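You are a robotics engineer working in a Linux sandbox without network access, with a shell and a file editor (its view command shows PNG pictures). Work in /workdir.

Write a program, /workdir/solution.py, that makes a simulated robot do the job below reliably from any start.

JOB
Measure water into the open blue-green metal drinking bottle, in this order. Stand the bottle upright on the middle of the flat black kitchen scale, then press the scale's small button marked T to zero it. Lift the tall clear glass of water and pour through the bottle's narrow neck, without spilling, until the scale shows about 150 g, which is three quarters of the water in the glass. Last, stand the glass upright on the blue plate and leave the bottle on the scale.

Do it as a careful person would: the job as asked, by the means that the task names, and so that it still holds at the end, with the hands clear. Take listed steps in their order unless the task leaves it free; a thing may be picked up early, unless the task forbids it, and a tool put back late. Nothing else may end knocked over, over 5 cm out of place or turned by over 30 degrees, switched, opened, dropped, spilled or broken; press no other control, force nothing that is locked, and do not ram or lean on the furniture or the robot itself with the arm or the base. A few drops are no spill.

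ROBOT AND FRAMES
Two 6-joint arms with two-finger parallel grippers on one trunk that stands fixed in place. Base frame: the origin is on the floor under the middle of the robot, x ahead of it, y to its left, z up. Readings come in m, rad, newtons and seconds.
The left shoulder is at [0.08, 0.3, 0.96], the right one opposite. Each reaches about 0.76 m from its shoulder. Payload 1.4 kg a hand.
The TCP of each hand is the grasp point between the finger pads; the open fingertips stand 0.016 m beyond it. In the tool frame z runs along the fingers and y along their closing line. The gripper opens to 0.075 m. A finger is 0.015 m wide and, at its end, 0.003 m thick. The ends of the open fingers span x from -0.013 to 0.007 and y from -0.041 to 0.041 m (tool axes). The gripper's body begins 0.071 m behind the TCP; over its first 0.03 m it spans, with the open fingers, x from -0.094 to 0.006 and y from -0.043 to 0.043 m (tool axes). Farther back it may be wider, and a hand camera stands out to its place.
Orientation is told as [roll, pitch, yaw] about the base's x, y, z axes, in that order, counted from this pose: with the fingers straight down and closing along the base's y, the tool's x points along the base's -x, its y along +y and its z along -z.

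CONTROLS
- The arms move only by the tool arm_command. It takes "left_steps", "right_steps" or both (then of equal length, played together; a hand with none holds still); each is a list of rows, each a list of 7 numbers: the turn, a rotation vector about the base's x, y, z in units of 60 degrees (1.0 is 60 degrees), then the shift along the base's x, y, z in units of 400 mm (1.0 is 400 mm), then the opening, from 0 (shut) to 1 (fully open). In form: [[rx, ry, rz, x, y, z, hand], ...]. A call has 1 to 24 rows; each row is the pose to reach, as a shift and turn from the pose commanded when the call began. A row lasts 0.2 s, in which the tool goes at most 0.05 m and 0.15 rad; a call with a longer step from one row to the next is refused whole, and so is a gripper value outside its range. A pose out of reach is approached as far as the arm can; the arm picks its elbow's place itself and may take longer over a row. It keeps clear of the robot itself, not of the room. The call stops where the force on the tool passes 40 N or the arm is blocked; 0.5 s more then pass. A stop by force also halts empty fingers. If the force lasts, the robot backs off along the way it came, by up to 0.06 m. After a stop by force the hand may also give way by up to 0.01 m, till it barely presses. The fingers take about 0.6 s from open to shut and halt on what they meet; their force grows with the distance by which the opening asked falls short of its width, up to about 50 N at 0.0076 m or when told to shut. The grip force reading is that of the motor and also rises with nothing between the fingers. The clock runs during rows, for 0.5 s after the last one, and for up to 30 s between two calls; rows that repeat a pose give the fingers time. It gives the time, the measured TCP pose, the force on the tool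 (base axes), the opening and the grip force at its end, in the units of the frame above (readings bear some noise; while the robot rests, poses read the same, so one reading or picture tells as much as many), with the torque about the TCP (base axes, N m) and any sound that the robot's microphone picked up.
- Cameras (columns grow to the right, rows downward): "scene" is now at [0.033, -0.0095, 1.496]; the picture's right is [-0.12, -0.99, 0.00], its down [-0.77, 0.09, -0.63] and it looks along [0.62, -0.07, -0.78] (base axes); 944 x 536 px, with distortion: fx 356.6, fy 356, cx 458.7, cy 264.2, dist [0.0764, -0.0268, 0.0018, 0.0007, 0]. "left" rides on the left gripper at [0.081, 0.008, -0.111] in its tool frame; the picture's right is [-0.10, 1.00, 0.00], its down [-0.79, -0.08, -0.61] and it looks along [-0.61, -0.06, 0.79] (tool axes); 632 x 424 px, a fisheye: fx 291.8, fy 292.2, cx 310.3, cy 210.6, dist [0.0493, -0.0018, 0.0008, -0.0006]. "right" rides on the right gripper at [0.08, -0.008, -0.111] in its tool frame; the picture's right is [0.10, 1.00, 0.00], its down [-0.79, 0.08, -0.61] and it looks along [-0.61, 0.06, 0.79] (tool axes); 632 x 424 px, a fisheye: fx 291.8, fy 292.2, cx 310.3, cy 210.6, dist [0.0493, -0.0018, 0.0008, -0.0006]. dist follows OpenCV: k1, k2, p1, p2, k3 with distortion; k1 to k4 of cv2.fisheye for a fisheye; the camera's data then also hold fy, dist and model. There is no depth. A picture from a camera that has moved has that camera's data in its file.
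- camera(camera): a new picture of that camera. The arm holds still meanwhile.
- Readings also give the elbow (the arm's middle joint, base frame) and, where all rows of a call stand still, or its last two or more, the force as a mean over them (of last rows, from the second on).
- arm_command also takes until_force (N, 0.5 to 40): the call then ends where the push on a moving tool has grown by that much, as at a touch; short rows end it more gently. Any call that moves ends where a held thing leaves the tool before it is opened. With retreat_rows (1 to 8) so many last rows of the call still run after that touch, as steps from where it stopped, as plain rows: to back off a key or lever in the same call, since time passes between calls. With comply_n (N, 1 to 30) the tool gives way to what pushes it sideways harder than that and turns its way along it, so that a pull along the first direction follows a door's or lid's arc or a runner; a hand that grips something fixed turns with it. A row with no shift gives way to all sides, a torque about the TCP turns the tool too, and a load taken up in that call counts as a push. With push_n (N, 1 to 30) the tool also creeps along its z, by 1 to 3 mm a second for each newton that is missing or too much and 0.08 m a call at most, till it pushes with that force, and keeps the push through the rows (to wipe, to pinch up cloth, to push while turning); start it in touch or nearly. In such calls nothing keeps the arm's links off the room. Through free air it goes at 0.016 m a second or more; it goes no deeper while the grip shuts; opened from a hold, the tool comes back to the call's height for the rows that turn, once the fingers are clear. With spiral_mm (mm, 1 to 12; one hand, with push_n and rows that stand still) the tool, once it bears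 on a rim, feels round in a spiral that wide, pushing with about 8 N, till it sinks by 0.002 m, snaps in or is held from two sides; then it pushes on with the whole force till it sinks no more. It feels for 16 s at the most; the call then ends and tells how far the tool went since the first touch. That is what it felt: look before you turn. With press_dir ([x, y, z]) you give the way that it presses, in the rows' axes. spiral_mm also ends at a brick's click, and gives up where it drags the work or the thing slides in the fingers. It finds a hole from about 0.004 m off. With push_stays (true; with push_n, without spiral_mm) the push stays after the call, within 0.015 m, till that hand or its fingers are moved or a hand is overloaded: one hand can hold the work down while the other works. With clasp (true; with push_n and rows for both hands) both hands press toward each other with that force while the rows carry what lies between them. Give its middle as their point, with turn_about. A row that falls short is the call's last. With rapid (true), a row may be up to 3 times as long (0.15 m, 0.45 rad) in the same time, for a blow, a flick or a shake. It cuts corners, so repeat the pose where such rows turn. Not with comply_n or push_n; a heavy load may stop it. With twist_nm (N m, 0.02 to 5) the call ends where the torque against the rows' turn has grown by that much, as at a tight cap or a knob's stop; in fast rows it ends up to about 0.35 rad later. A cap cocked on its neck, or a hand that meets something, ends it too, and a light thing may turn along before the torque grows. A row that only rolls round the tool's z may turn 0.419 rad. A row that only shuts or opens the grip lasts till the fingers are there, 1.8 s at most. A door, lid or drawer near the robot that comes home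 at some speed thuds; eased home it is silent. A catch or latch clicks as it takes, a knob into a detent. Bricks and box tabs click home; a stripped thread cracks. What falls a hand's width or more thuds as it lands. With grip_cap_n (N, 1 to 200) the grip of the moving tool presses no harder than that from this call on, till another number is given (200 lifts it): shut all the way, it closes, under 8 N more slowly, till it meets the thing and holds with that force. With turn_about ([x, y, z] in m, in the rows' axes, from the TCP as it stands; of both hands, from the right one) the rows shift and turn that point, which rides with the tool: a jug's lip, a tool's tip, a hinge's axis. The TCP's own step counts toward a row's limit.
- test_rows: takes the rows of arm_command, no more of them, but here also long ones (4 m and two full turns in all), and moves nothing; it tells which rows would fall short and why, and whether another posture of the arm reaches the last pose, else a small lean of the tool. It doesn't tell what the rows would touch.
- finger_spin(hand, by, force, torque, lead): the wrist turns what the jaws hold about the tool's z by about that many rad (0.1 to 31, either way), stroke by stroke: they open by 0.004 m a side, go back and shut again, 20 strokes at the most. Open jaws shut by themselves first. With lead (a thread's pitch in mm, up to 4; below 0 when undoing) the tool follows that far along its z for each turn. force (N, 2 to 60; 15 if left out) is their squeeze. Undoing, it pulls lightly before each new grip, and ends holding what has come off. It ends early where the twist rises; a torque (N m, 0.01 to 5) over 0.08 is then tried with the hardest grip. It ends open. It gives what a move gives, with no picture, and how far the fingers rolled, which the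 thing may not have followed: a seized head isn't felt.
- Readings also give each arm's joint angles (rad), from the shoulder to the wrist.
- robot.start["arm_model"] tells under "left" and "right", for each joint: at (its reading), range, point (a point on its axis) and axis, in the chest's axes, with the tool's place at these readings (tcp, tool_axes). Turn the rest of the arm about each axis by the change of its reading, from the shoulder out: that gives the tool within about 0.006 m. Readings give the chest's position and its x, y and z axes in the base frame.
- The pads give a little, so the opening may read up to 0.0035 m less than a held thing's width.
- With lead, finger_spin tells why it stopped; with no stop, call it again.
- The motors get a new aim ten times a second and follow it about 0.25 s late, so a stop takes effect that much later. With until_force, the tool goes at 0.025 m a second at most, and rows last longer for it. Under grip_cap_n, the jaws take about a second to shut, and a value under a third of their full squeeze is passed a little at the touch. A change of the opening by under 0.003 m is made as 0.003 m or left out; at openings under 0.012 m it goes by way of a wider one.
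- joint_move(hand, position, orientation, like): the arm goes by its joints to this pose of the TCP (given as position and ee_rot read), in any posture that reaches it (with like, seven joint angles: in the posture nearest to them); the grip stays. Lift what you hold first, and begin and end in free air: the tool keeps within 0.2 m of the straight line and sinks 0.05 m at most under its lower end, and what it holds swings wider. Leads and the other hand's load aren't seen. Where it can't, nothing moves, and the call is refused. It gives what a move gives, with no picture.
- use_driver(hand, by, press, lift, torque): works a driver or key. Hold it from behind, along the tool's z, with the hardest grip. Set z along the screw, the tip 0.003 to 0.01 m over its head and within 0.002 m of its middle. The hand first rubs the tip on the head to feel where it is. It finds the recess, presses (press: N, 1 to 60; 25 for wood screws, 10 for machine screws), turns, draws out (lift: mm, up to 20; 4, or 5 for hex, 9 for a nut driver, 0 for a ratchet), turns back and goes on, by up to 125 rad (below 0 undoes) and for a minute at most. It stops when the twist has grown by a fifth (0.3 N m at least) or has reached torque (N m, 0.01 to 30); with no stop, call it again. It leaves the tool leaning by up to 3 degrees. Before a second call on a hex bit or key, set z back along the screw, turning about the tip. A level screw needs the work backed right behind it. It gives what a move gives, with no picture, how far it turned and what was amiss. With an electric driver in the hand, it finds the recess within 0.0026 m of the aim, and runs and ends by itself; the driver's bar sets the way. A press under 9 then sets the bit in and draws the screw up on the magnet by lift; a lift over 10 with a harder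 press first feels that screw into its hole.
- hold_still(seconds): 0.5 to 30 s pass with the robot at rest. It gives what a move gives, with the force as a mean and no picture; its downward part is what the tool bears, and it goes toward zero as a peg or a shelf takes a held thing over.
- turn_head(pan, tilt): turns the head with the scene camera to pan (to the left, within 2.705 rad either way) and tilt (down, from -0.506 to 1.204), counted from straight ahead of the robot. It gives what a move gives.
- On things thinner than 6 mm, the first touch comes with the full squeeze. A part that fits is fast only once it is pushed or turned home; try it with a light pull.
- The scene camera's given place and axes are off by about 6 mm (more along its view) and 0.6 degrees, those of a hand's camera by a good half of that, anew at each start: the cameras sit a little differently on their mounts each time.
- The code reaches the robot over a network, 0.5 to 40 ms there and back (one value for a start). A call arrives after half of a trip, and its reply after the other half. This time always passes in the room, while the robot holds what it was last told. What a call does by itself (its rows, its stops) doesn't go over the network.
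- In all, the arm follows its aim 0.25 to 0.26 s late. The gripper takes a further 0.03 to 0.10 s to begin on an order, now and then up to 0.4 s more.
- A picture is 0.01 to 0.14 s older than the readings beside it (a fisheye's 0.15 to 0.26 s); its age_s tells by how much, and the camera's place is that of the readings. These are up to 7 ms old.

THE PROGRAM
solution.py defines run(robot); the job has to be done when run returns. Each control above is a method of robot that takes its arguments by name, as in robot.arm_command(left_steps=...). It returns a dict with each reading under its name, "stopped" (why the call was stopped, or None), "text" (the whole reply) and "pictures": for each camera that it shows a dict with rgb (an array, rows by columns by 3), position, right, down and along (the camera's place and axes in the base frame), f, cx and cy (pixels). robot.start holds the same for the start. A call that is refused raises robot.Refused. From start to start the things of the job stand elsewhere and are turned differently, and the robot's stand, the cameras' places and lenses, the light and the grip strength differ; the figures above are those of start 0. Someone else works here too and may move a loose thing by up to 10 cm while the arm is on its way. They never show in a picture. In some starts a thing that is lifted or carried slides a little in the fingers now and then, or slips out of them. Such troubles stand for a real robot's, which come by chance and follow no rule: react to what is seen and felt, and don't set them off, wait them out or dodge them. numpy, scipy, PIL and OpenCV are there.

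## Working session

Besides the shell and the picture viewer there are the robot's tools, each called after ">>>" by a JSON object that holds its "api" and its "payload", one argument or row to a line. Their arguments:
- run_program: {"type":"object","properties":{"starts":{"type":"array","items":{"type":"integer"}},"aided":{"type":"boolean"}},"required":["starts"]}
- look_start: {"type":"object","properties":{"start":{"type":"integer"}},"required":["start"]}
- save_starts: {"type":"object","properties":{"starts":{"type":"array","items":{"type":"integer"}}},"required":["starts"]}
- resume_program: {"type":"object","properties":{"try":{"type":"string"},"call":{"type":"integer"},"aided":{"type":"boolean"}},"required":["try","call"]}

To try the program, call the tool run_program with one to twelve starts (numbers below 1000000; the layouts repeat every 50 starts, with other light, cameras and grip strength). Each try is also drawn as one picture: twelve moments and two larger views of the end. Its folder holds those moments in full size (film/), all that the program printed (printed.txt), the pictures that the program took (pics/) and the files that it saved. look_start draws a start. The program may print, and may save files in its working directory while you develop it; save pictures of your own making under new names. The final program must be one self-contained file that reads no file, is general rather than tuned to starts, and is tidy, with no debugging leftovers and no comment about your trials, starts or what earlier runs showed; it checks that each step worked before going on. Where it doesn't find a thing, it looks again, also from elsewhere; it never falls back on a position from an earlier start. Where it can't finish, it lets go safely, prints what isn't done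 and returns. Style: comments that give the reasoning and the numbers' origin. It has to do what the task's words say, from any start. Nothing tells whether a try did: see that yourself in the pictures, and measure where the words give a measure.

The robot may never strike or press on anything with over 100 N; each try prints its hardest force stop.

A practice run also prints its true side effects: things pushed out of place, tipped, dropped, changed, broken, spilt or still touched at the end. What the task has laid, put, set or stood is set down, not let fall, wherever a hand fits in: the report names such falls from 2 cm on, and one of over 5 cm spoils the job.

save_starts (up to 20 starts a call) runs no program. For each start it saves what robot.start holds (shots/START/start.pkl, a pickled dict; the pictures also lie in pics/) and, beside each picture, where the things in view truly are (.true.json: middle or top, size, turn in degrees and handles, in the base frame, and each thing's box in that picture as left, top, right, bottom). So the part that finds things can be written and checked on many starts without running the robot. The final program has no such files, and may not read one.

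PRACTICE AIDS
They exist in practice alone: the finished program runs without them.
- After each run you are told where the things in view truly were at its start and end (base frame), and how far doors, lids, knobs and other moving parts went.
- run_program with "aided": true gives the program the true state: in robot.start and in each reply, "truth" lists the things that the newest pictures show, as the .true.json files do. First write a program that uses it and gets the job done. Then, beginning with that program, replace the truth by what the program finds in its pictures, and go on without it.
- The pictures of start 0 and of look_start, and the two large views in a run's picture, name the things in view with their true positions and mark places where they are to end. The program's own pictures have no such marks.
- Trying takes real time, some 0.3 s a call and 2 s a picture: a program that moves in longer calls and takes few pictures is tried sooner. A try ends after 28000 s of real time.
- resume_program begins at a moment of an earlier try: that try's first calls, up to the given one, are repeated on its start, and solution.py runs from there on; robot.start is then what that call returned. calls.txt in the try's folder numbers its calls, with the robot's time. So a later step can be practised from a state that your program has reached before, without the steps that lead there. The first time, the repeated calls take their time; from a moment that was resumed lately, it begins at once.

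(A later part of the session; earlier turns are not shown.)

```bash
cd /workdir && ls && wc -l src/*.py && cat src/f_job.py
```

```text
build.py
dev
pics
runs
shots
solution.py
src
src_011
src_014
src_020
src_025
src_026
src_027
src_028
start0
tab.py
tab2.py
  262 src/a_vision.py
  246 src/b_things.py
   50 src/c_display.py
  268 src/d_arm.py
  400 src/f_job.py
   72 src/z_dev.py
 1298 total
# ---------------------------------------------------------------- the job

GRAMS = 150
HEAD_POSES = ((0, 0.8), (0.35, 0.9), (-0.35, 0.9), (0, 0.6), (0, 1.05))
WORKTOP = np.array([0.6, 0, COUNTER]), (0.32, 0.55)  # middle and half sizes of what the arms can reach
PITCH = 8 * DEG  # nearly level for reach, yet steep enough to keep the hand's camera off the worktop
CLEARANCE = 0.03  # under what is carried: more than the arm's error and sag, and little to fall
FLOW = 9.3 / DEG  # grams that leave the glass for each rad of tilt, between 65 and 85 degrees


class Job:
    def __init__(self, robot):
        self.robot = robot
        self.left, self.right = Arm(robot, 'left'), Arm(robot, 'right')
        self.things = [kind(np.full(3, np.nan)) for kind in (Scale, Plate, Bottle, Glass)]
        self.scale, self.plate, self.bottle, self.glass = self.things
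        self.bases = {self.bottle: self.scale, self.glass: self.plate}
        self.head_mount = None
        self.home = None  # where the load was taken from
        self.zeroed, self.grams = False, 0
        self.extra_height = 0  # of the lip over the mouth

    # ------------------------------------------------------------ seeing

    def scene(self):
        return View(self.robot.camera(camera='scene')['pictures']['scene'], None, self.head_mount or Pose())

    def survey(self):
        """Find all four things afresh, if need be with the head turned other ways."""
        missing = list(self.things)
        for pan, tilt in HEAD_POSES:
            self.robot.turn_head(pan=pan, tilt=tilt)
            view, seen = self.scene(), []
            for thing in list(missing):
                base = self.bases.get(thing)
                on_base = base and base not in missing and thing.locate(view, base.point(base.seat), (0.07, 0.07))
                if on_base or thing.locate(view, *WORKTOP):
                    missing.remove(thing)
                    seen.append(thing)
            if seen and not self.head_mount:  # the things' known sizes correct the camera's stated height and tilt
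                stated = view.lens
                slack = {thing: [0.05, 0.05] + thing.slack[2:] for thing in seen}
                fit([(view, thing) for thing in seen], {view: [0.006] * 3 + [0.01] * 3, **slack}, (4, 3, 2, 2))
                self.head_mount = stated.inverse() * view.lens
            note('survey', view, seen, [t.dbg for t in self.things])  #DBG
            if not missing:
                break
        if (pan, tilt) != HEAD_POSES[0]:
            self.robot.turn_head(pan=HEAD_POSES[0][0], tilt=HEAD_POSES[0][1])
        for thing in missing:
            thing.p = np.full(3, np.nan)
        if missing:
            raise Trouble(f'the {missing[0].name} is not to be seen standing')

    def follow(self, thing):
        """See with the head whether a thing is still 'there', was 'moved' (it is then followed) or is 'hidden'."""
        view = self.scene()
        share, twin = thing.search(view, thing.p, (0.13, 0.13))
        note('follow', view, [twin], thing.dbg)  #DBG
        if size(twin.p - thing.p) < 0.012 and share > 0.3:  # a hand may cover half of it
            return 'there'
        if share < thing.least:
            return 'hidden'
        thing.become(twin)
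        return 'moved'

    def expect(self, thing):
        if self.follow(thing) == 'moved':
            raise Trouble(f'the {thing.name} was moved')

    def sight(self, arm, thing, others, span):
        """Learn from the hand's camera where the hand is beside a thing; the others steady the fit.

        span is how many pixels the picture may be off, and so also how far the last estimate is trusted.
        """
        view, others = arm.look_past(), copy.deepcopy(others)
        view.aim([thing], span)
        slack = {view: [min(0.012, 0.0004 * span)] * 3 + [min(0.03, 0.001 * span)] * 3,
                 **{other: 0.3 * np.array(other.slack) for other in others}}
        shares = fit([(view, each) for each in [thing] + others], slack, (12, 10, 7, 5, 3, 2, 2)[2 * (span < 20):])
        if shares[0] < thing.least:  #DBG
            note('LOST', view, [thing] + others, shares, arm)  #DBG
        if shares[0] < thing.least:
            raise Trouble(f'the {arm.side} hand does not see the {thing.name} where it should be')
        arm.learn(view)
        note('sight', view, [thing] + others, shares, arm)  #DBG

    def weigh(self):
        """The grams on the display, as the left hand sees them."""
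        for _ in range(3):
            view = self.left.look()
            grams = read_display(view, self.scale)
            note('weigh', view, [self.scale], [-1 if grams is None else grams], self.right if self.right.load else None, True)  #DBG
            if grams is not None:
                return grams
        raise Trouble('the display cannot be read')

    # ------------------------------------------------------------ taking and setting down

    def pick(self, arm, thing, shy=0):
        """Take a standing thing from the side, with the grasp point shy of its axis, and lift it clear."""
        def stand_off(yaw, back):
            height = thing.grip_height + 0.2 * (back - shy)
            return Pose(thing.p + height * UP - back * heading(yaw), attitude(yaw, PITCH))

        def cost(yaw):
            poses = [stand_off(yaw, back) for back in (0, 0.035, 0.07)]
            return 2 * abs(yaw - straight) + sum(arm.strain(pose) + crowding(pose, others) for pose in poses)

        others = [other for other in self.things if other is not thing]
        straight = arm.toward(thing.p)
        yaw = min(straight + np.arange(-75, 76, 15) * DEG, key=cost)
        print('pick', thing.name, 'yaw off', round((yaw - straight) / DEG), 'cost', round(cost(yaw), 2))  #DBG
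        # The first halt is far enough off to spare a thing that was meanwhile moved toward the hand.
        arm.jaws = 1.0
        first = next((back for back in (0.16, 0.125, 0.09) if arm.strain(stand_off(yaw, back)) < 1), 0.07)
        arm.tuck(straight)
        arm.travel(stand_off(yaw, first))
        self.expect(thing)
        landmarks = [self.bottle] if thing is self.glass else []
        self.sight(arm, thing, landmarks, 60)
        for back, span in ((0.115, 24), (0.075, 16), (0.04, 12)):
            arm.reach(stand_off(yaw, min(back, first)), 0.003)
            if back > 0.1:
                self.expect(thing)
            self.sight(arm, thing, landmarks, span)
        for back in (0.03, shy):
            arm.reach(stand_off(yaw, back), 0.002)
        arm.grip(0.0)
        if abs(arm.reading('opening') - 2 * thing.radius) > 0.005:
            raise Trouble(f'the fingers missed the {thing.name}')
        # The pads centre it between them.
        self.home = Pose(thing.p, turn(yaw * UP))
        hold = arm.pose().inverse() * self.home
        axis = unit(hold.R[:, 2] * [1, 0, 1])
        arm.hold = Pose(hold.p * [1, 0, 1], np.array([np.cross(Y, axis), Y, axis]).T)
        arm.load, arm.width = thing, arm.reading('opening')
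        arm.step()  # takes up the weight
        arm.go(self.home.shifted(CLEARANCE * UP), 0.008)

    def let_go(self, arm, place):
        """Lower the load till it stands at the place, hand its weight over, and only then open."""
        arm.sink(place, 2)
        arm.load = None
        arm.step()
        arm.grip(1.0)

    def place(self, thing):
        """Where a thing is to stand: on its base's middle, or just short of it where an arm's reach ends."""
        base = self.bases[thing]
        seat = base.point(base.seat)
        # Both hands have to get at the bottle, and reaching high takes some 5 cm of their range.
        arms, reach, most = ([self.left, self.right], 0.69, 0.018) if thing is self.bottle else ([self.right], 0.745, 0.03)
        way = max(((seat - arm.shoulder) * [1, 1, 0] for arm in arms), key=size)
        return seat - np.clip(size(way) - reach, 0, most) * unit(way)

    def stand(self, arm):
        """Stand the load on its base."""
        thing, base = arm.load, self.bases[arm.load]
        self.follow(base)
        for _ in range(3):
            yaw = arm.toward(self.place(thing))
            # As the base takes the weight, the soft wrist tips up and slides the foot 4 mm on.
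            place = Pose(self.place(thing) - 0.004 * heading(yaw), turn(yaw * UP))
            over = place.shifted(CLEARANCE * UP - 0.01 * heading(yaw))  # the arm reaches less far up there
            if thing.p[2] < over.p[2] - 0.008:  # rise before crossing the base's edge
                arm.go(Pose(thing.p * [1, 1, 0] + over.p[2] * UP, turn(bearing(thing.R[:, 0]) * UP)), 0.008)
            arm.go(over, 0.006)
            if self.follow(base) == 'there':
                arm.go(place.shifted(0.015 * UP), 0.005)
                if size(arm.miss(place)[0][:2]) > 0.015:
                    raise Trouble(f'the {base.name} is out of reach')
                return self.let_go(arm, place)
        raise Trouble(f'the {base.name} is not to be seen under the hand')

    def clear(self):
        """Put back what a hand still holds and take both hands out of the way."""
        for arm in (self.right, self.left):
            if arm.load:
                with contextlib.suppress(Trouble):
                    arm.go(self.home.shifted(CLEARANCE * UP), 0.006)
                    self.let_go(arm, self.home)
            if arm.load:  # the way back is barred: stand it where it is
                with contextlib.suppress(Trouble):
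                    self.let_go(arm, Pose(arm.load.p * [1, 1, 0] + COUNTER * UP, self.home.R))
            if not arm.parked and not arm.load:
                with contextlib.suppress(Trouble):
                    if arm.jaws < 1:
                        arm.grip(1.0)
                    arm.back_off()
                    arm.park()

    # ------------------------------------------------------------ the scale

    def press_button(self):
        """Press T with a left fingertip."""
        arm, button = self.left, self.scale.point(self.scale.button)

        def over(choice, height, behind=0):
            yaw, down, roll = choice
            R, tip = attitude(straight + yaw, down, roll), [0.002, -0.0125 * np.sign(roll), 0.016]
            return Pose(button + height * UP - behind * heading(straight + yaw) - R @ tip, R)

        def cost(choice):
            yaw, down, roll = choice
            return (abs(yaw) + abs(down - 55 * DEG) + 0.4 * abs(roll) + 2 * arm.strain(over(choice, 0.05))
                    + 2 * crowding(over(choice, 0), [self.bottle, self.glass]))

        straight = arm.toward(button)
        best = min(itertools.product(np.array([-20, 0, 20]) * DEG, np.arange(25, 66, 5) * DEG,
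                                     np.arange(-90, 91, 45) * DEG), key=cost)
        print('press', np.array(best) / DEG, round(cost(best), 2))  #DBG
        # Rolled, shut fingers could pinch the button's edge in their seam: then the lower one presses alone.
        arm.jaws = 0.32 if best[2] else 0.0
        arm.travel(over(best, 0.07, 0.07))
        self.expect(self.scale)
        for height, behind, span in ((0.055, 0.02, 60), (0.035, 0, 24)):  # lower down, the glossy deck mirrors the wall
            arm.reach(over(best, height, behind), 0.003)
            self.sight(arm, self.scale, [self.bottle], span)
        arm.reach(over(best, 0.018), 0.003)
        arm.sink(over(best, 0), 5)
        arm.go(over(best, 0.04, 0.01))
        arm.travel(over(best, 0.09, 0.08), 0.02)

    def watch(self):
        """Hold the left camera where it reads the display, with the fingers well under the pouring hand."""
        arm = self.left
        line = arm.toward(self.bottle.p)
        lens = self.bottle.p * [1, 1, 0] + (COUNTER + 0.19) * UP - 0.265 * heading(line + 8 * DEG)
        # Rolled on its side, the camera's wide angle runs upright and it looks 37 degrees left of the fingers.
        R = attitude(line - 30 * DEG, 18 * DEG, -90 * DEG)
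        target = Pose(lens - R @ arm.mount.p, R)
        print('watch', round(arm.strain(target), 2))  #DBG
        arm.jaws = 0.0
        arm.travel(target, 0.01)
        self.sight(arm, self.bottle, [self.scale], 60)

    def zero(self):
        self.press_button()
        self.watch()
        if self.weigh() > 1:
            raise Trouble('the scale did not go to zero')
        self.zeroed = True

    # ------------------------------------------------------------ pouring

    def slid(self):
        """How far the glass hangs lower in the fingers than it was taken."""
        return self.right.hold.inverse().p[2] - self.glass.grip_height

    def pour_pose(self, yaw, spin, tilt, run=0):
        """The glass's pose at a tilt to the left. Its lip comes over the mouth by 56 degrees, before water runs.

        The hand is swung round the glass's axis by spin: one way lifts the lower finger's root off the
        bottle, the other gains reach. The lip's height keeps that finger about 8 mm off the neck.
        The first trickle clings to the glass and drips behind the lip, while the full stream is thrown
        up to 2 cm forward. So the lip starts over the mouth's middle and draws back as the grams run.
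        """
        R = turn(yaw * UP) @ turn(-tilt * X) @ turn(spin * UP)
        far, late = ramp(tilt, 56 * DEG, 25 * DEG), ramp(tilt, 57 * DEG, 82 * DEG)
        early_height, late_height = (np.interp(spin / DEG, (-15, 0, 25), row) for row in ((0.040, 0.031, 0.024),
                                                                                          (0.026, 0.019, 0.016)))
        height = (1 - late) * early_height + late * late_height + 0.5 * max(self.slid(), 0) + self.extra_height
        short = 0.001 + 0.006 * (ramp(tilt, 62 * DEG, 57 * DEG) + ramp(run, 0, 50)) + 0.085 * far
        lip = (self.bottle.point((self.bottle.height + height) * UP)
               - 0.08 * far * heading(yaw) - short * heading(yaw + 90 * DEG))
        return Pose(lip - R @ (self.glass.radius * heading(90 * DEG - spin) + self.glass.height * UP), R)

    def pour(self):
        """Bring the glass to the bottle, pour, and set it upright again beside the bottle."""
        arm = self.right

        def cost(choice):
            tools = [self.pour_pose(straight + choice[0], choice[1], tilt * DEG) * arm.hold.inverse() for tilt in (57, 82)]
            return abs(choice[0]) + 2 * (25 * DEG - choice[1]) + sum(map(arm.strain, tools))

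        def approach(tilt, within, span):
            arm.go(pose(tilt * DEG), within)
            if self.slid() > 0.015:  # the rim would be too near the fingers to keep them off the bottle
                raise Trouble('the glass slid in the fingers')
            self.sight(arm, self.bottle, [self.scale], span)

        self.expect(self.bottle)
        straight = arm.toward(self.bottle.p)
        swing, spin = choice = min(itertools.product(np.arange(-10, 21, 5) * DEG, np.arange(-15, 26, 5) * DEG), key=cost)
        print('pour', np.array(choice) / DEG, round(cost(choice), 2))  #DBG
        pose = functools.partial(self.pour_pose, straight + swing, spin)
        arm.go(Pose(pose(0).p * [1, 1, 0] + (COUNTER + CLEARANCE) * UP, pose(0).R))
        full, before = self.glass.shape[0], self.grams
        # Water runs once its level surface reaches the lip.
        onset = np.arctan((self.glass.height - full) / self.glass.bore) if not before else 64 * DEG + before / FLOW
        try:
            for tilt, span in ((0, 60), (25, 24), (45, 16)):
                approach(tilt, 0.006, span)
            for within in (0.004, 0.004, 0.004, 0.008):  # a reach that falls short gains 4 mm before water runs
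                approach(57, 0.003, 12)
                if size(arm.miss(pose(57 * DEG))[0]) < within:
                    break
            else:
                raise Trouble('the lip does not come to rest over the mouth')
            self.tip(pose, onset)
        finally:
            for tilt in (max(self.glass.tilt - 12 * DEG, 0), 30 * DEG, 0):  # first end the stream over the mouth
                if arm.load and self.glass.tilt > tilt:
                    arm.go(pose(tilt), 0.012, stride=0.15)
        self.account(self.weigh())  # with the glass away, nothing but the water weighs
        self.extra_height += 0.004  # if that is too little, the glass may have weighed on the bottle

    def account(self, grams):
        """Book a reading: what the bottle has gained, the glass has lost."""
        self.glass.shape[0] -= (grams - self.grams) * 1e-6 / (np.pi * self.glass.bore ** 2)
        self.grams = grams

    def tip(self, pose, onset):
        """Tilt on till the display shows the amount. Small steps without a pause keep the stream steady."""
        arm, tilt, before, coming = self.right, 57 * DEG, self.grams, 0
        while self.grams < GRAMS - 3:
            wanted = GRAMS - self.grams - coming
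            if wanted < 3:
                self.drain()
                coming = 0
                continue
            if tilt < onset - 5 * DEG:
                tilt += 3 * DEG
            else:
                more = min(STEP * DEG, wanted / FLOW)
                tilt += more
                coming = more * FLOW + coming / 3  # a step's water shows a cycle later, and a third of it later still
            if tilt > 90 * DEG or (tilt - onset) * FLOW > self.grams - before + 80:
                raise Trouble('the scale does not show the water that should have run')
            shift, spin = arm.miss(pose(tilt, self.grams - before))
            shift[2] -= np.clip(shift[2], -0.0025, 0.0025)  # chasing the last of the height would jerk the arm
            arm.step(shift, spin, rest=0)
            print(f' tilt {tilt / DEG:.1f}/{self.glass.tilt / DEG:.1f} miss{arm.miss(pose(tilt, self.grams - before))[0] * 1000}', end=' ')  #DBG
            arm.check_grip()
            self.account(self.weigh())

    def drain(self):
        """Wait till the display stands still or shows enough."""
        for _ in range(8):
            time.sleep(0.5)
            last = self.grams
            self.account(self.weigh())
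            if self.grams - last < 2 or self.grams >= GRAMS - 1:
                return

    # ------------------------------------------------------------ the steps in their order

    def prepare(self):
        """Take both hands up and back, where they neither hide nor threaten anything."""
        for arm in (self.left, self.right):
            if not arm.mount:
                pose = arm.pose()
                arm.travel(Pose([0.25, pose.p[1], COUNTER + 0.12], pose.R), 0.04)
                arm.park()
                arm.calibrate()

    def placed(self, thing):
        return size(thing.p - self.place(thing)) < (0.015 if thing is self.bottle else 0.025)

    def undone(self):
        steps = (('stand the bottle on the scale', self.placed(self.bottle)),
                 ('zero the scale', self.zeroed),
                 (f'pour {GRAMS} g', self.grams >= GRAMS - 5),
                 ('stand the glass on the blue plate', self.placed(self.glass)))
        return [step for step, done in steps if not done]

    def work(self):
        """Do the next steps, up to where a hand has set something down."""
        if not self.placed(self.bottle):
            self.pick(self.left, self.bottle)
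            return self.stand(self.left)
        if not self.zeroed:
            self.zero()
        elif self.grams < GRAMS - 5:
            self.watch()
            self.grams = self.weigh()
        # Holding the glass nearer the fingertips lends the arm what a far bottle asks of it.
        self.pick(self.right, self.glass, np.clip(size((self.bottle.p - self.right.shoulder)[:2]) - 0.68, 0, 0.005))
        for _ in range(3):
            if self.grams < GRAMS - 5:
                self.pour()
        self.stand(self.right)


def run(robot):
    job = Job(robot)
    for _ in range(12):
        try:
            job.prepare()
            job.survey()
            if not job.undone():
                return print(f'Done: the scale shows {job.grams} g.')
            job.work()
        except (Trouble, robot.Refused) as trouble:
            print(f'Trouble: {trouble}.')
            TROUBLES.append(1)  #DBG
        job.clear()
        if len(TROUBLES) >= MAX_TROUBLES: break  #DBG
    print('Not done:', ', '.join(job.undone()))
```

```bash
cd /workdir && cat src/d_arm.py && cat src/z_dev.py && cat build.py
```

```text
# ---------------------------------------------------------------- the arms

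# Balls (x, y, z, radius in the tool frame) round the camera, its bracket, the gripper and the wrist.
HAND = np.array([(0.088, 0, -0.117, 0.024), (0.04, 0, -0.12, 0.025), (-0.044, 0, -0.115, 0.045),
                 (-0.044, 0, -0.18, 0.04), (-0.08, 0.03, -0.085, 0.018), (-0.08, -0.03, -0.085, 0.018),
                 (-0.01, 0.035, -0.08, 0.018), (-0.01, -0.035, -0.08, 0.018)])
FLIP = np.diag([-1, 1, -1])  # the tool's axes at a roll, pitch and yaw of zero
FREE, CAREFUL = 0.2, 0.08  # top speeds in m/s; turns go at three times as many rad/s
# Measured for each joint, the third being a dummy: N m for each rad that it gives, rad that it
# trails, and rad by which its reading is typically off.
STIFFNESS = np.array([80, 62, 80, 62, 9.3, 10, 10])
FRICTION = np.array([0.004, 0.007, 0, 0.007, 0.008, 0.005, 0.005])
MISREADING = np.array([0.01, 0.015, 0, 0.02, 0.03, 0.03, 0.03])
STRETCH = 0.511  # from shoulder to wrist with the elbow still 16 degrees bent; straighter, it jerks


def crowding(tool, things):
    """A cost that rises as the hand comes within 2 cm of the worktop or of the things."""
    balls = tool.point(HAND[:, :3])
    gaps = [balls[:, 2] - COUNTER]
    for thing in things:
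        offset = balls - thing.p
        gaps.append(np.hypot(np.maximum(np.hypot(*offset[:, :2].T) - thing.radius, 0),
                             np.maximum(offset[:, 2] - thing.height, 0)))
    return float((np.maximum(1 - (np.array(gaps) - HAND[:, 3]).min(1) / 0.02, 0) ** 2).sum())


class Arm:
    """One arm, its camera, and what it holds."""

    def __init__(self, robot, side):
        self.robot, self.side, self.sign = robot, side, 1 if side == 'left' else -1
        self.readings = robot.start
        self.shoulder = np.array([0.06, 0.3 * self.sign, 0.96])  # where the first joint's axis is level with the second
        self.jaws = 1.0
        self.parked = False
        self.error = np.zeros(10)  # the share of each cause of misreading
        self.mount = None  # the camera's pose in the tool frame
        self.load, self.hold, self.width = None, None, 0  # the held thing, its pose in the tool frame, the opening
        self.aim = None  # the commanded pose, while it is known
        self.borne = 0  # the weight that it allows for
        self.trail = np.zeros(7)  # rad by which friction keeps each joint behind it

    def reading(self, name):
        return np.array(self.readings[f'{self.side}_{name}'])

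    def read_pose(self):
        return Pose(self.reading('position'), Rotation.from_euler('xyz', self.reading('ee_rot')).as_matrix() @ FLIP)

    def jacobian(self, swing=0):
        """The tool's shift and turn for each rad of each joint, once the joints have turned on by swing."""
        model = self.robot.start['arm_model'][self.side]
        link, joints, angles = Pose(), [], self.reading('joint angles') + swing - model['at']
        for point, axis, angle in zip(np.array(model['point']), np.array(model['axis']), angles):
            joints.append((link.point(point), link.R @ axis))
            link = link * Pose(point - turn(angle * axis) @ point, turn(angle * axis))
        return np.array([np.r_[np.cross(axis, link.point(model['tcp']) - point), axis] for point, axis in joints]).T

    def causes(self):
        """What each misread joint does to the tool, and the head camera's 6 mm of error in placing things."""
        return np.c_[self.jacobian() * MISREADING, np.eye(6, 3) * 0.006]

    def pose(self):
        return self.read_pose().nudged(self.causes() @ self.error)

    def learn(self, true):
        self.error = np.linalg.pinv(self.causes()) @ true.beyond(self.read_pose())

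    def toward(self, point):
        return bearing(point - self.shoulder)

    def posture(self, tool):
        """For a pose as the motors read it: the wrist's way out, its span from the shoulder, and its bend.

        Lengths are those of the arm model: shoulder, elbow and first wrist joint bend in one upright
        plane, and that plane holds the wrist's centre.
        """
        upper, fore, link = 0.264, 0.252, 0.074
        wrist = tool.point([-0.044, 0, -0.167]) - self.shoulder
        ahead = heading(bearing(wrist))
        slope = np.arctan2(tool.R[2, 2], tool.R[:, 2] @ ahead)
        x, z = wrist @ ahead - 0.02 - link * np.cos(slope), wrist[2] - link * np.sin(slope)
        span = np.hypot(x, z)
        elbow = np.arccos(np.clip((span ** 2 + fore ** 2 - upper ** 2) / (2 * span * fore), -1, 1))
        return wrist * [1, 1, 0], span, np.arctan2(z, x) - elbow - slope

    def strain(self, tool):
        """A cost that rises as the arm nears its limits and soars where a pose is out of reach."""
        out, span, bend = self.posture(tool.nudged(-self.causes() @ self.error))
        aside = np.arcsin(abs(np.cross(unit(out), tool.R[:, 2])[2]))  # far aside, the hand meets its own shoulder
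        inner = 0.06 if self.sign * bearing(out) < -0.05 else 0.085  # pointing outward, the elbow folds into the trunk
        nearness = [(span - 0.49) / 0.02, (0.13 - span) / 0.04, 1 + (inner - size(out)) / 0.05, (aside / DEG - 35) / 20,
                    (bend / DEG - 85) / 17, (-57 - bend / DEG) / 17]  # each is 1 at a limit
        return float((np.maximum(nearness, 0) ** 2).sum())

    def plan(self, move):
        """The pose to command for a move. It leads the tool, as the joints give under a load and trail by friction.

        A full glass pulls the stretched arm some 5 cm under its command.
        """
        pose, weight = self.read_pose(), self.load.weight if self.load else 0
        out, span, _ = self.posture(pose.nudged(move))
        move = move - np.r_[max(span - STRETCH, 0) * unit(out), 0, 0, 0]
        sag = self.borne * self.jacobian()[2] / STIFFNESS
        midway = self.jacobian(sag / 2)
        self.aim = self.aim or pose.nudged(midway @ (sag + np.clip(self.trail, -FRICTION, FRICTION)))
        trail = np.linalg.pinv(midway, 0.003) @ self.aim.beyond(pose) - sag
        swing = np.clip(np.linalg.pinv(self.jacobian(), 0.003) @ move, -0.5, 0.5)
        sag = weight * self.jacobian(swing)[2] / STIFFNESS
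        # A joint that is to turn first has its slack taken up; the shoulder's grows with the load.
        slack = FRICTION + 0.15 * np.abs(sag) * np.eye(7)[1] - np.sign(swing) * trail
        self.trail, self.borne = trail + np.tanh(swing / 0.004) * np.maximum(slack, 0), weight
        goal = pose.nudged(move).nudged(self.jacobian(swing + sag / 2) @ (sag + self.trail))
        out, span, _ = self.posture(goal)
        return goal.shifted(-max(span - STRETCH - 0.003, 0) * unit(out))  # the lead must stay within reach too

    def glide(self, goal, speed, rest):
        """Go to the commanded pose in rows that ease in and out."""
        drive = goal.beyond(self.aim)
        seconds = np.pi / 2 * max(size(drive[:3]), size(drive[3:]) / 3) / speed
        count = int(np.clip(np.ceil(seconds / 0.2), 1, 24 - rest))
        shares = list((1 - np.cos(np.pi * np.arange(1, count + 1) / count)) / 2) + [1] * rest
        row = np.r_[drive[3:] / (60 * DEG), drive[:3] / 0.4]
        self.arrive(goal, self.robot.arm_command(**{self.side + '_steps': [(share * row).tolist() + [self.jaws]
                                                                            for share in shares]}))

    def hop(self, goal, rest):
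        """Go to the commanded pose by the joints. That is brisk, so short hops keep the water calm."""
        start, drive = self.aim, goal.beyond(self.aim)
        elbow = (np.linalg.pinv(self.jacobian(), 0.003) @ drive)[3]  # nearly straight, it swings far for a small shift
        count = int(max(size(drive[:3]) / 0.02, size(drive[3:]) / (4 * DEG), abs(elbow) / 0.08)) + 1
        for k in range(1, count + 1):
            aim = start.nudged(drive * k / count)
            self.arrive(aim, self.robot.joint_move(
                hand=self.side, position=aim.p.tolist(), like=self.reading('joint angles').tolist(),
                orientation=Rotation.from_matrix(aim.R @ FLIP).as_euler('xyz').tolist()))
        if rest:  # after a longer hop the readings may be taken in mid-swing
            self.arrive(self.aim, self.robot.hold_still(seconds=0.5))

    def arrive(self, aim, readings):
        """Take in a move's readings, and see that it went through and that the load is still there."""
        self.readings, self.parked = readings, False
        reset = readings['stopped'] or 'out of reach' in readings['text']  # the robot chose its own aim
        self.aim = aim if self.load and not reset else None
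        if self.load and self.reading('opening') < self.width - 0.004:
            name, self.load, self.aim, self.borne = self.load.name, None, None, 0
            raise Trouble(f'the {name} slipped out of the fingers')
        if self.load:
            self.load.become(self.pose() * self.hold)
        if readings['stopped']:
            raise Trouble(readings['stopped'])

    def step(self, shift=np.zeros(3), spin=np.zeros(3), speed=CAREFUL, rest=1):
        """Move the tool by this much."""
        before, first = self.read_pose(), len(CALLS)  #DBG
        goal = self.plan(np.r_[shift, spin])
        STEPS.append((first, self.side, self.load.weight if self.load else 0, np.r_[shift, spin], (before.p, before.R), (goal.p, goal.R), self.jacobian() @ (self.borne * self.jacobian()[2] / STIFFNESS)))  #DBG
        if self.load and self.load.weight > 2:  # under such a load arm_command takes the sag for a block
            with contextlib.suppress(self.robot.Refused):
                return self.hop(goal, rest)
            print(' REFUSED', len(CALLS))  #DBG
        self.glide(goal, speed, rest)

    def check_grip(self):
        """Follow the load where it has slid in the fingers."""
        view = self.look()
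        self.hold = self.hold * self.load.slip(view)
        self.load.become(self.pose() * self.hold)
        note('grip', view, [self.load], [], self, True)  #DBG

    def miss(self, target):
        """The shift and turn that bring the load to the target, or the tool if there is no load."""
        pose, target = self.pose(), target * self.hold.inverse() if self.load else target
        return target.p - pose.p, unturn(target.R @ pose.R.T)

    def go(self, target, within=0.01, speed=CAREFUL, stride=0.08):
        """Go as near the target as the arm can, in strides, asking again for what is still missing."""
        tries = 0
        while tries < 6:
            shift, spin = self.miss(target)
            if size(shift) < within and size(spin) < max(5 * within, 0.8 * DEG):
                return
            share = min(1, stride / max(size(shift), size(spin) / 3))
            tries += 1 if share == 1 else 0.3
            self.step(share * shift, share * spin, speed)
            if self.load:
                self.check_grip()
        print(' short', self.miss(target)[0] * 1000, self.miss(target)[1] / DEG)  #DBG

    def reach(self, target, within):
        """The same where it would not be safe to go on from anywhere else."""
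        self.go(target, within)
        if size(self.miss(target)[0]) > within + 0.006:
            raise Trouble(f'the {self.side} hand does not get where it should')

    def travel(self, target, within=0.015):
        self.go(target, within, FREE, 0.3)

    def sink(self, target, patience):
        """Go down over the target till something clicks or bears the hand.

        The force reading is mostly friction, so touch is told by the tool no longer following. Friction
        can also hold it for a step or two, so a halt well above the target has to last twice as long.
        """
        pace, halted = 0.004, 0
        self.dbg = []  #DBG
        for _ in range(30):
            (shift, spin), before = self.miss(target), self.pose().p[2]
            steer = not halted and shift[2] < -pace  # what may be in touch is not to be dragged
            self.step(steer * shift * [1, 1, 0] - pace * UP, steer * spin)
            halted = halted + 1 if before - self.pose().p[2] < pace / 3 else 0
            gap = -self.miss(target)[0][2]
            self.dbg.append(round(gap * 1000))  #DBG
            if self.readings.get('heard') == 'click' or halted >= patience * (1 if gap < 2 * pace else 2):
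                print(' sank', self.dbg, self.readings.get('heard', ''))  #DBG
                return
        raise Trouble('the hand met nothing on its way down')

    def grip(self, jaws):
        self.jaws = jaws
        self.step(rest=3)

    def tuck(self, yaw):
        """Draw the hand in short of the worktop. There the arm can swing round without meeting anything."""
        self.travel(Pose(self.shoulder * [1, 1, 0] + 0.215 * heading(yaw) + (COUNTER + 0.17) * UP,
                         attitude(yaw, 25 * DEG)), 0.03)

    def park(self):
        """Tuck the hand in and swing it out of the head camera's view."""
        self.tuck(self.toward(self.pose().p))
        self.tuck(0.45 * self.sign)
        self.parked = True

    def back_off(self):
        """Draw the fingers straight back, clear of what stands between them, as far as the arm allows."""
        pose = self.pose()
        ways = [pose.shifted(back * (0.2 * UP - heading(bearing(pose.R[:, 2])))) for back in (0.12, 0.09, 0.06)]
        self.go(next((way for way in ways if self.strain(way) < 1), ways[-1]), 0.012, stride=0.06)

    def calibrate(self):
        """The camera sits a few millimetres off its stated place; the fingers in its picture tell how."""
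        picture = self.robot.camera(camera=self.side)['pictures'][self.side]
        stated = self.read_pose().inverse() * camera_pose(picture)
        fingers, trials = Fingers(self.reading('opening')), []
        for offset in grid(0.003, 0.003, 0.003):
            for depth in (-0.005, 0, 0.005):
                view = View(picture, Pose(offset + depth * UP), stated) if not trials else copy.copy(trials[0][1])
                view.become(Pose(offset + depth * UP))
                trials.append((fit([(view, fingers)], {view: [0.004] * 3 + [0.005] * 3}, (6, 4, 3, 2))[0], view))
        share, view = max(trials, key=lambda trial: trial[0])
        self.mount = view.lens if share > 0.6 else stated
        print(self.side, 'mount', round(share, 2), view.p * 1000, unturn(view.R) / DEG)  #DBG
        return share > 0.6

    def look(self):
        return View(self.robot.camera(camera=self.side)['pictures'][self.side], self.pose(), self.mount)

    def look_past(self):
        """A picture from the hand at rest, with the gripper and its load masked out."""
        time.sleep(0.25)  # a picture is up to that much older than the readings
        view = self.look()
        for finger in Fingers(self.reading('opening')).hulls():
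            view.hide(view.point(finger))
        view.hide(view.point([(x, y, z) for x, z in ((0.008, -0.045), (-0.03, -0.1)) for y in (-0.06, 0, 0.06)]))
        if self.load:
            view.hide(self.load.point(np.concatenate([circle(self.load.radius + 0.002, share * self.load.height, 16)[0]
                                                      for share in (0.1, 0.4, 0.7, 1)])))
        return view


# ================================================================ development only
import pickle, traceback, os, time
np.set_printoptions(precision=1, suppress=True, linewidth=200)
NOTES, CALLS, STEPS, TROUBLES, MAX_TROUBLES, T0 = [], [], [], [], 3, time.time()
LOG = open('notes.txt', 'w')
def print(*a, **k):
    import builtins
    builtins.print(*a, **k, file=LOG)
    if str(a[0]).startswith(('Trouble', 'Done', 'Not done', 'Trace', 'calls')) or 'STOPPED' in str(a[0]): builtins.print(*a, **k)
    LOG.flush()
NAMES = {'bottle': 'drinking bottle', 'glass': 'tall glass', 'scale': 'kitchen scale', 'blue plate': 'side plate'}
def _pack(r):
    r = dict(r)
    if r.get('pictures'):
        r['pictures'] = {k: {**p, 'rgb': cv2.imencode('.png', p['rgb'], [cv2.IMWRITE_PNG_COMPRESSION, 1])[1]} for k, p in r['pictures'].items()}
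    return r
def _unpack(r):
    r = dict(r)
    if r.get('pictures'):
        r['pictures'] = {k: {**p, 'rgb': cv2.imdecode(p['rgb'], 1)} for k, p in r['pictures'].items()}
    return r
def true_foot(thing, call=-1):
    c = [t for t in (CALLS[call][2].get('truth') or []) if t['name'] == NAMES.get(getattr(thing, 'name', ''))]
    if not c: return None
    t = min(c, key=lambda t: size(np.array(t['centre']) - thing.p))
    return np.array(t['centre']), t.get('tilt')
def note(tag, view, things, shares, arm=None, brief=False):
    k = max(i for i, c in enumerate(CALLS) if c[0] == 'camera')
    NOTES.append(dict(tag=tag, call=k, cam=CALLS[k][1]['camera'], carrier=(view.p.copy(), view.R.copy()), mount=(view.mount.p, view.mount.R),
                      things=[(type(t).__name__, t.p.copy(), t.R.copy(), t.shape.copy()) for t in things],
                      hold=(arm.hold.p, arm.hold.R) if arm is not None and arm.hold is not None else None))
    o = f'{len(NOTES) - 1} c{k} {tag} ' + str([s if isinstance(s, list) else round(float(s), 2) for s in shares]).replace(' ', '')
    if arm is not None and not brief: e = arm.causes() @ arm.error; o += f' err{e[:3] * 1000}{e[3:] / DEG}'
    if arm is not None and arm.load:
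        arm.load.become(arm.pose() * arm.hold)
        things = [t for t in things if t is not arm.load][:0 if brief else 1] + [arm.load]
    for t in things:
        tr = true_foot(t, k)
        if tr: o += f' {t.name[:2]}{(t.point(t.height / 2 * UP) - tr[0]) * 1000}' + (f't{t.tilt / DEG:.1f}/{tr[1]}' if tr[1] or t.tilt > .005 else '')
    if tag == 'grip': o += f' {getattr(type(things[-1]), "dbg", "") or getattr(things[-1], "dbg", "")} h{arm.hold.point(arm.load.grip_height * UP)[::2] * 1000}p{np.arctan2(arm.hold.R[2, 2], -arm.hold.R[0, 2]) / DEG:.0f}'
    LOG.write(o.replace('[ ', '[').replace('  ', ' ').replace('  ', ' ') + '\n')
class Recorder:
    def __init__(self, robot, old=None, upto=0):
        self.robot, self.old, self.upto = robot, old, upto
        self.Refused = robot.Refused if robot else KeyError
        self.start = _unpack(old[0][2]) if old else robot.start
        CALLS.append(('start', {}, _pack(self.start)))
    def __getattr__(self, name):
        def call(**kw):
            k = len(CALLS)
            if k <= self.upto:
                assert self.old[k][0] == name, (k, self.old[k][0], name)
                CALLS.append(self.old[k]); return _unpack(self.old[k][2])
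            t0 = time.time(); r = getattr(self.robot, name)(**kw); r['wall'] = time.time() - t0
            CALLS.append((name, kw, _pack(r)))
            if r.get('stopped'): print(f'c{k} STOPPED', r['stopped'])
            return r
        return call
_run = run
def run(robot):
    old, upto = None, 0
    if REPLAY: old, upto = pickle.load(open(f'/workdir/runs/{REPLAY[0]}/log.pkl', 'rb'))['calls'], REPLAY[1]
    try: _run(Recorder(robot, old, upto))
    except SystemExit: pass
    except Exception: print(traceback.format_exc()[-700:])
    finally:
        pickle.dump(dict(calls=CALLS, notes=NOTES, steps=STEPS), open('log.pkl', 'wb')); print('calls', len(CALLS), 'wall', round(sum(c[2].get('wall', 0) for c in CALLS)), 'began', time.strftime('%H:%M:%S', time.gmtime(T0)), 'ended', time.strftime('%H:%M:%S', time.gmtime()))

START = int(os.getcwd().split('_start')[-1]) if '_start' in os.getcwd() else 0
STEP = 0.75 if START in (230, 171, 187, 151) else 1.1 if START in (280, 221, 237, 201) else 1.5
import glob,sys
src=''.join(open(f).read() for f in sorted(glob.glob('/workdir/src/[a-y]_*.py')))
if sys.argv[1:]==['final']:
    src=''.join(l for l in src.splitlines(True) if '#DBG' not in l)
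else:
    src+=''.join(open(f).read() for f in sorted(glob.glob('/workdir/src/z*.py')))+f"REPLAY = {(sys.argv[1],int(sys.argv[2])) if sys.argv[1:] else None}\n"
open('/workdir/solution.py','w').write(src);compile(src,'s','exec');print(len(src.splitlines()),'lines')
```

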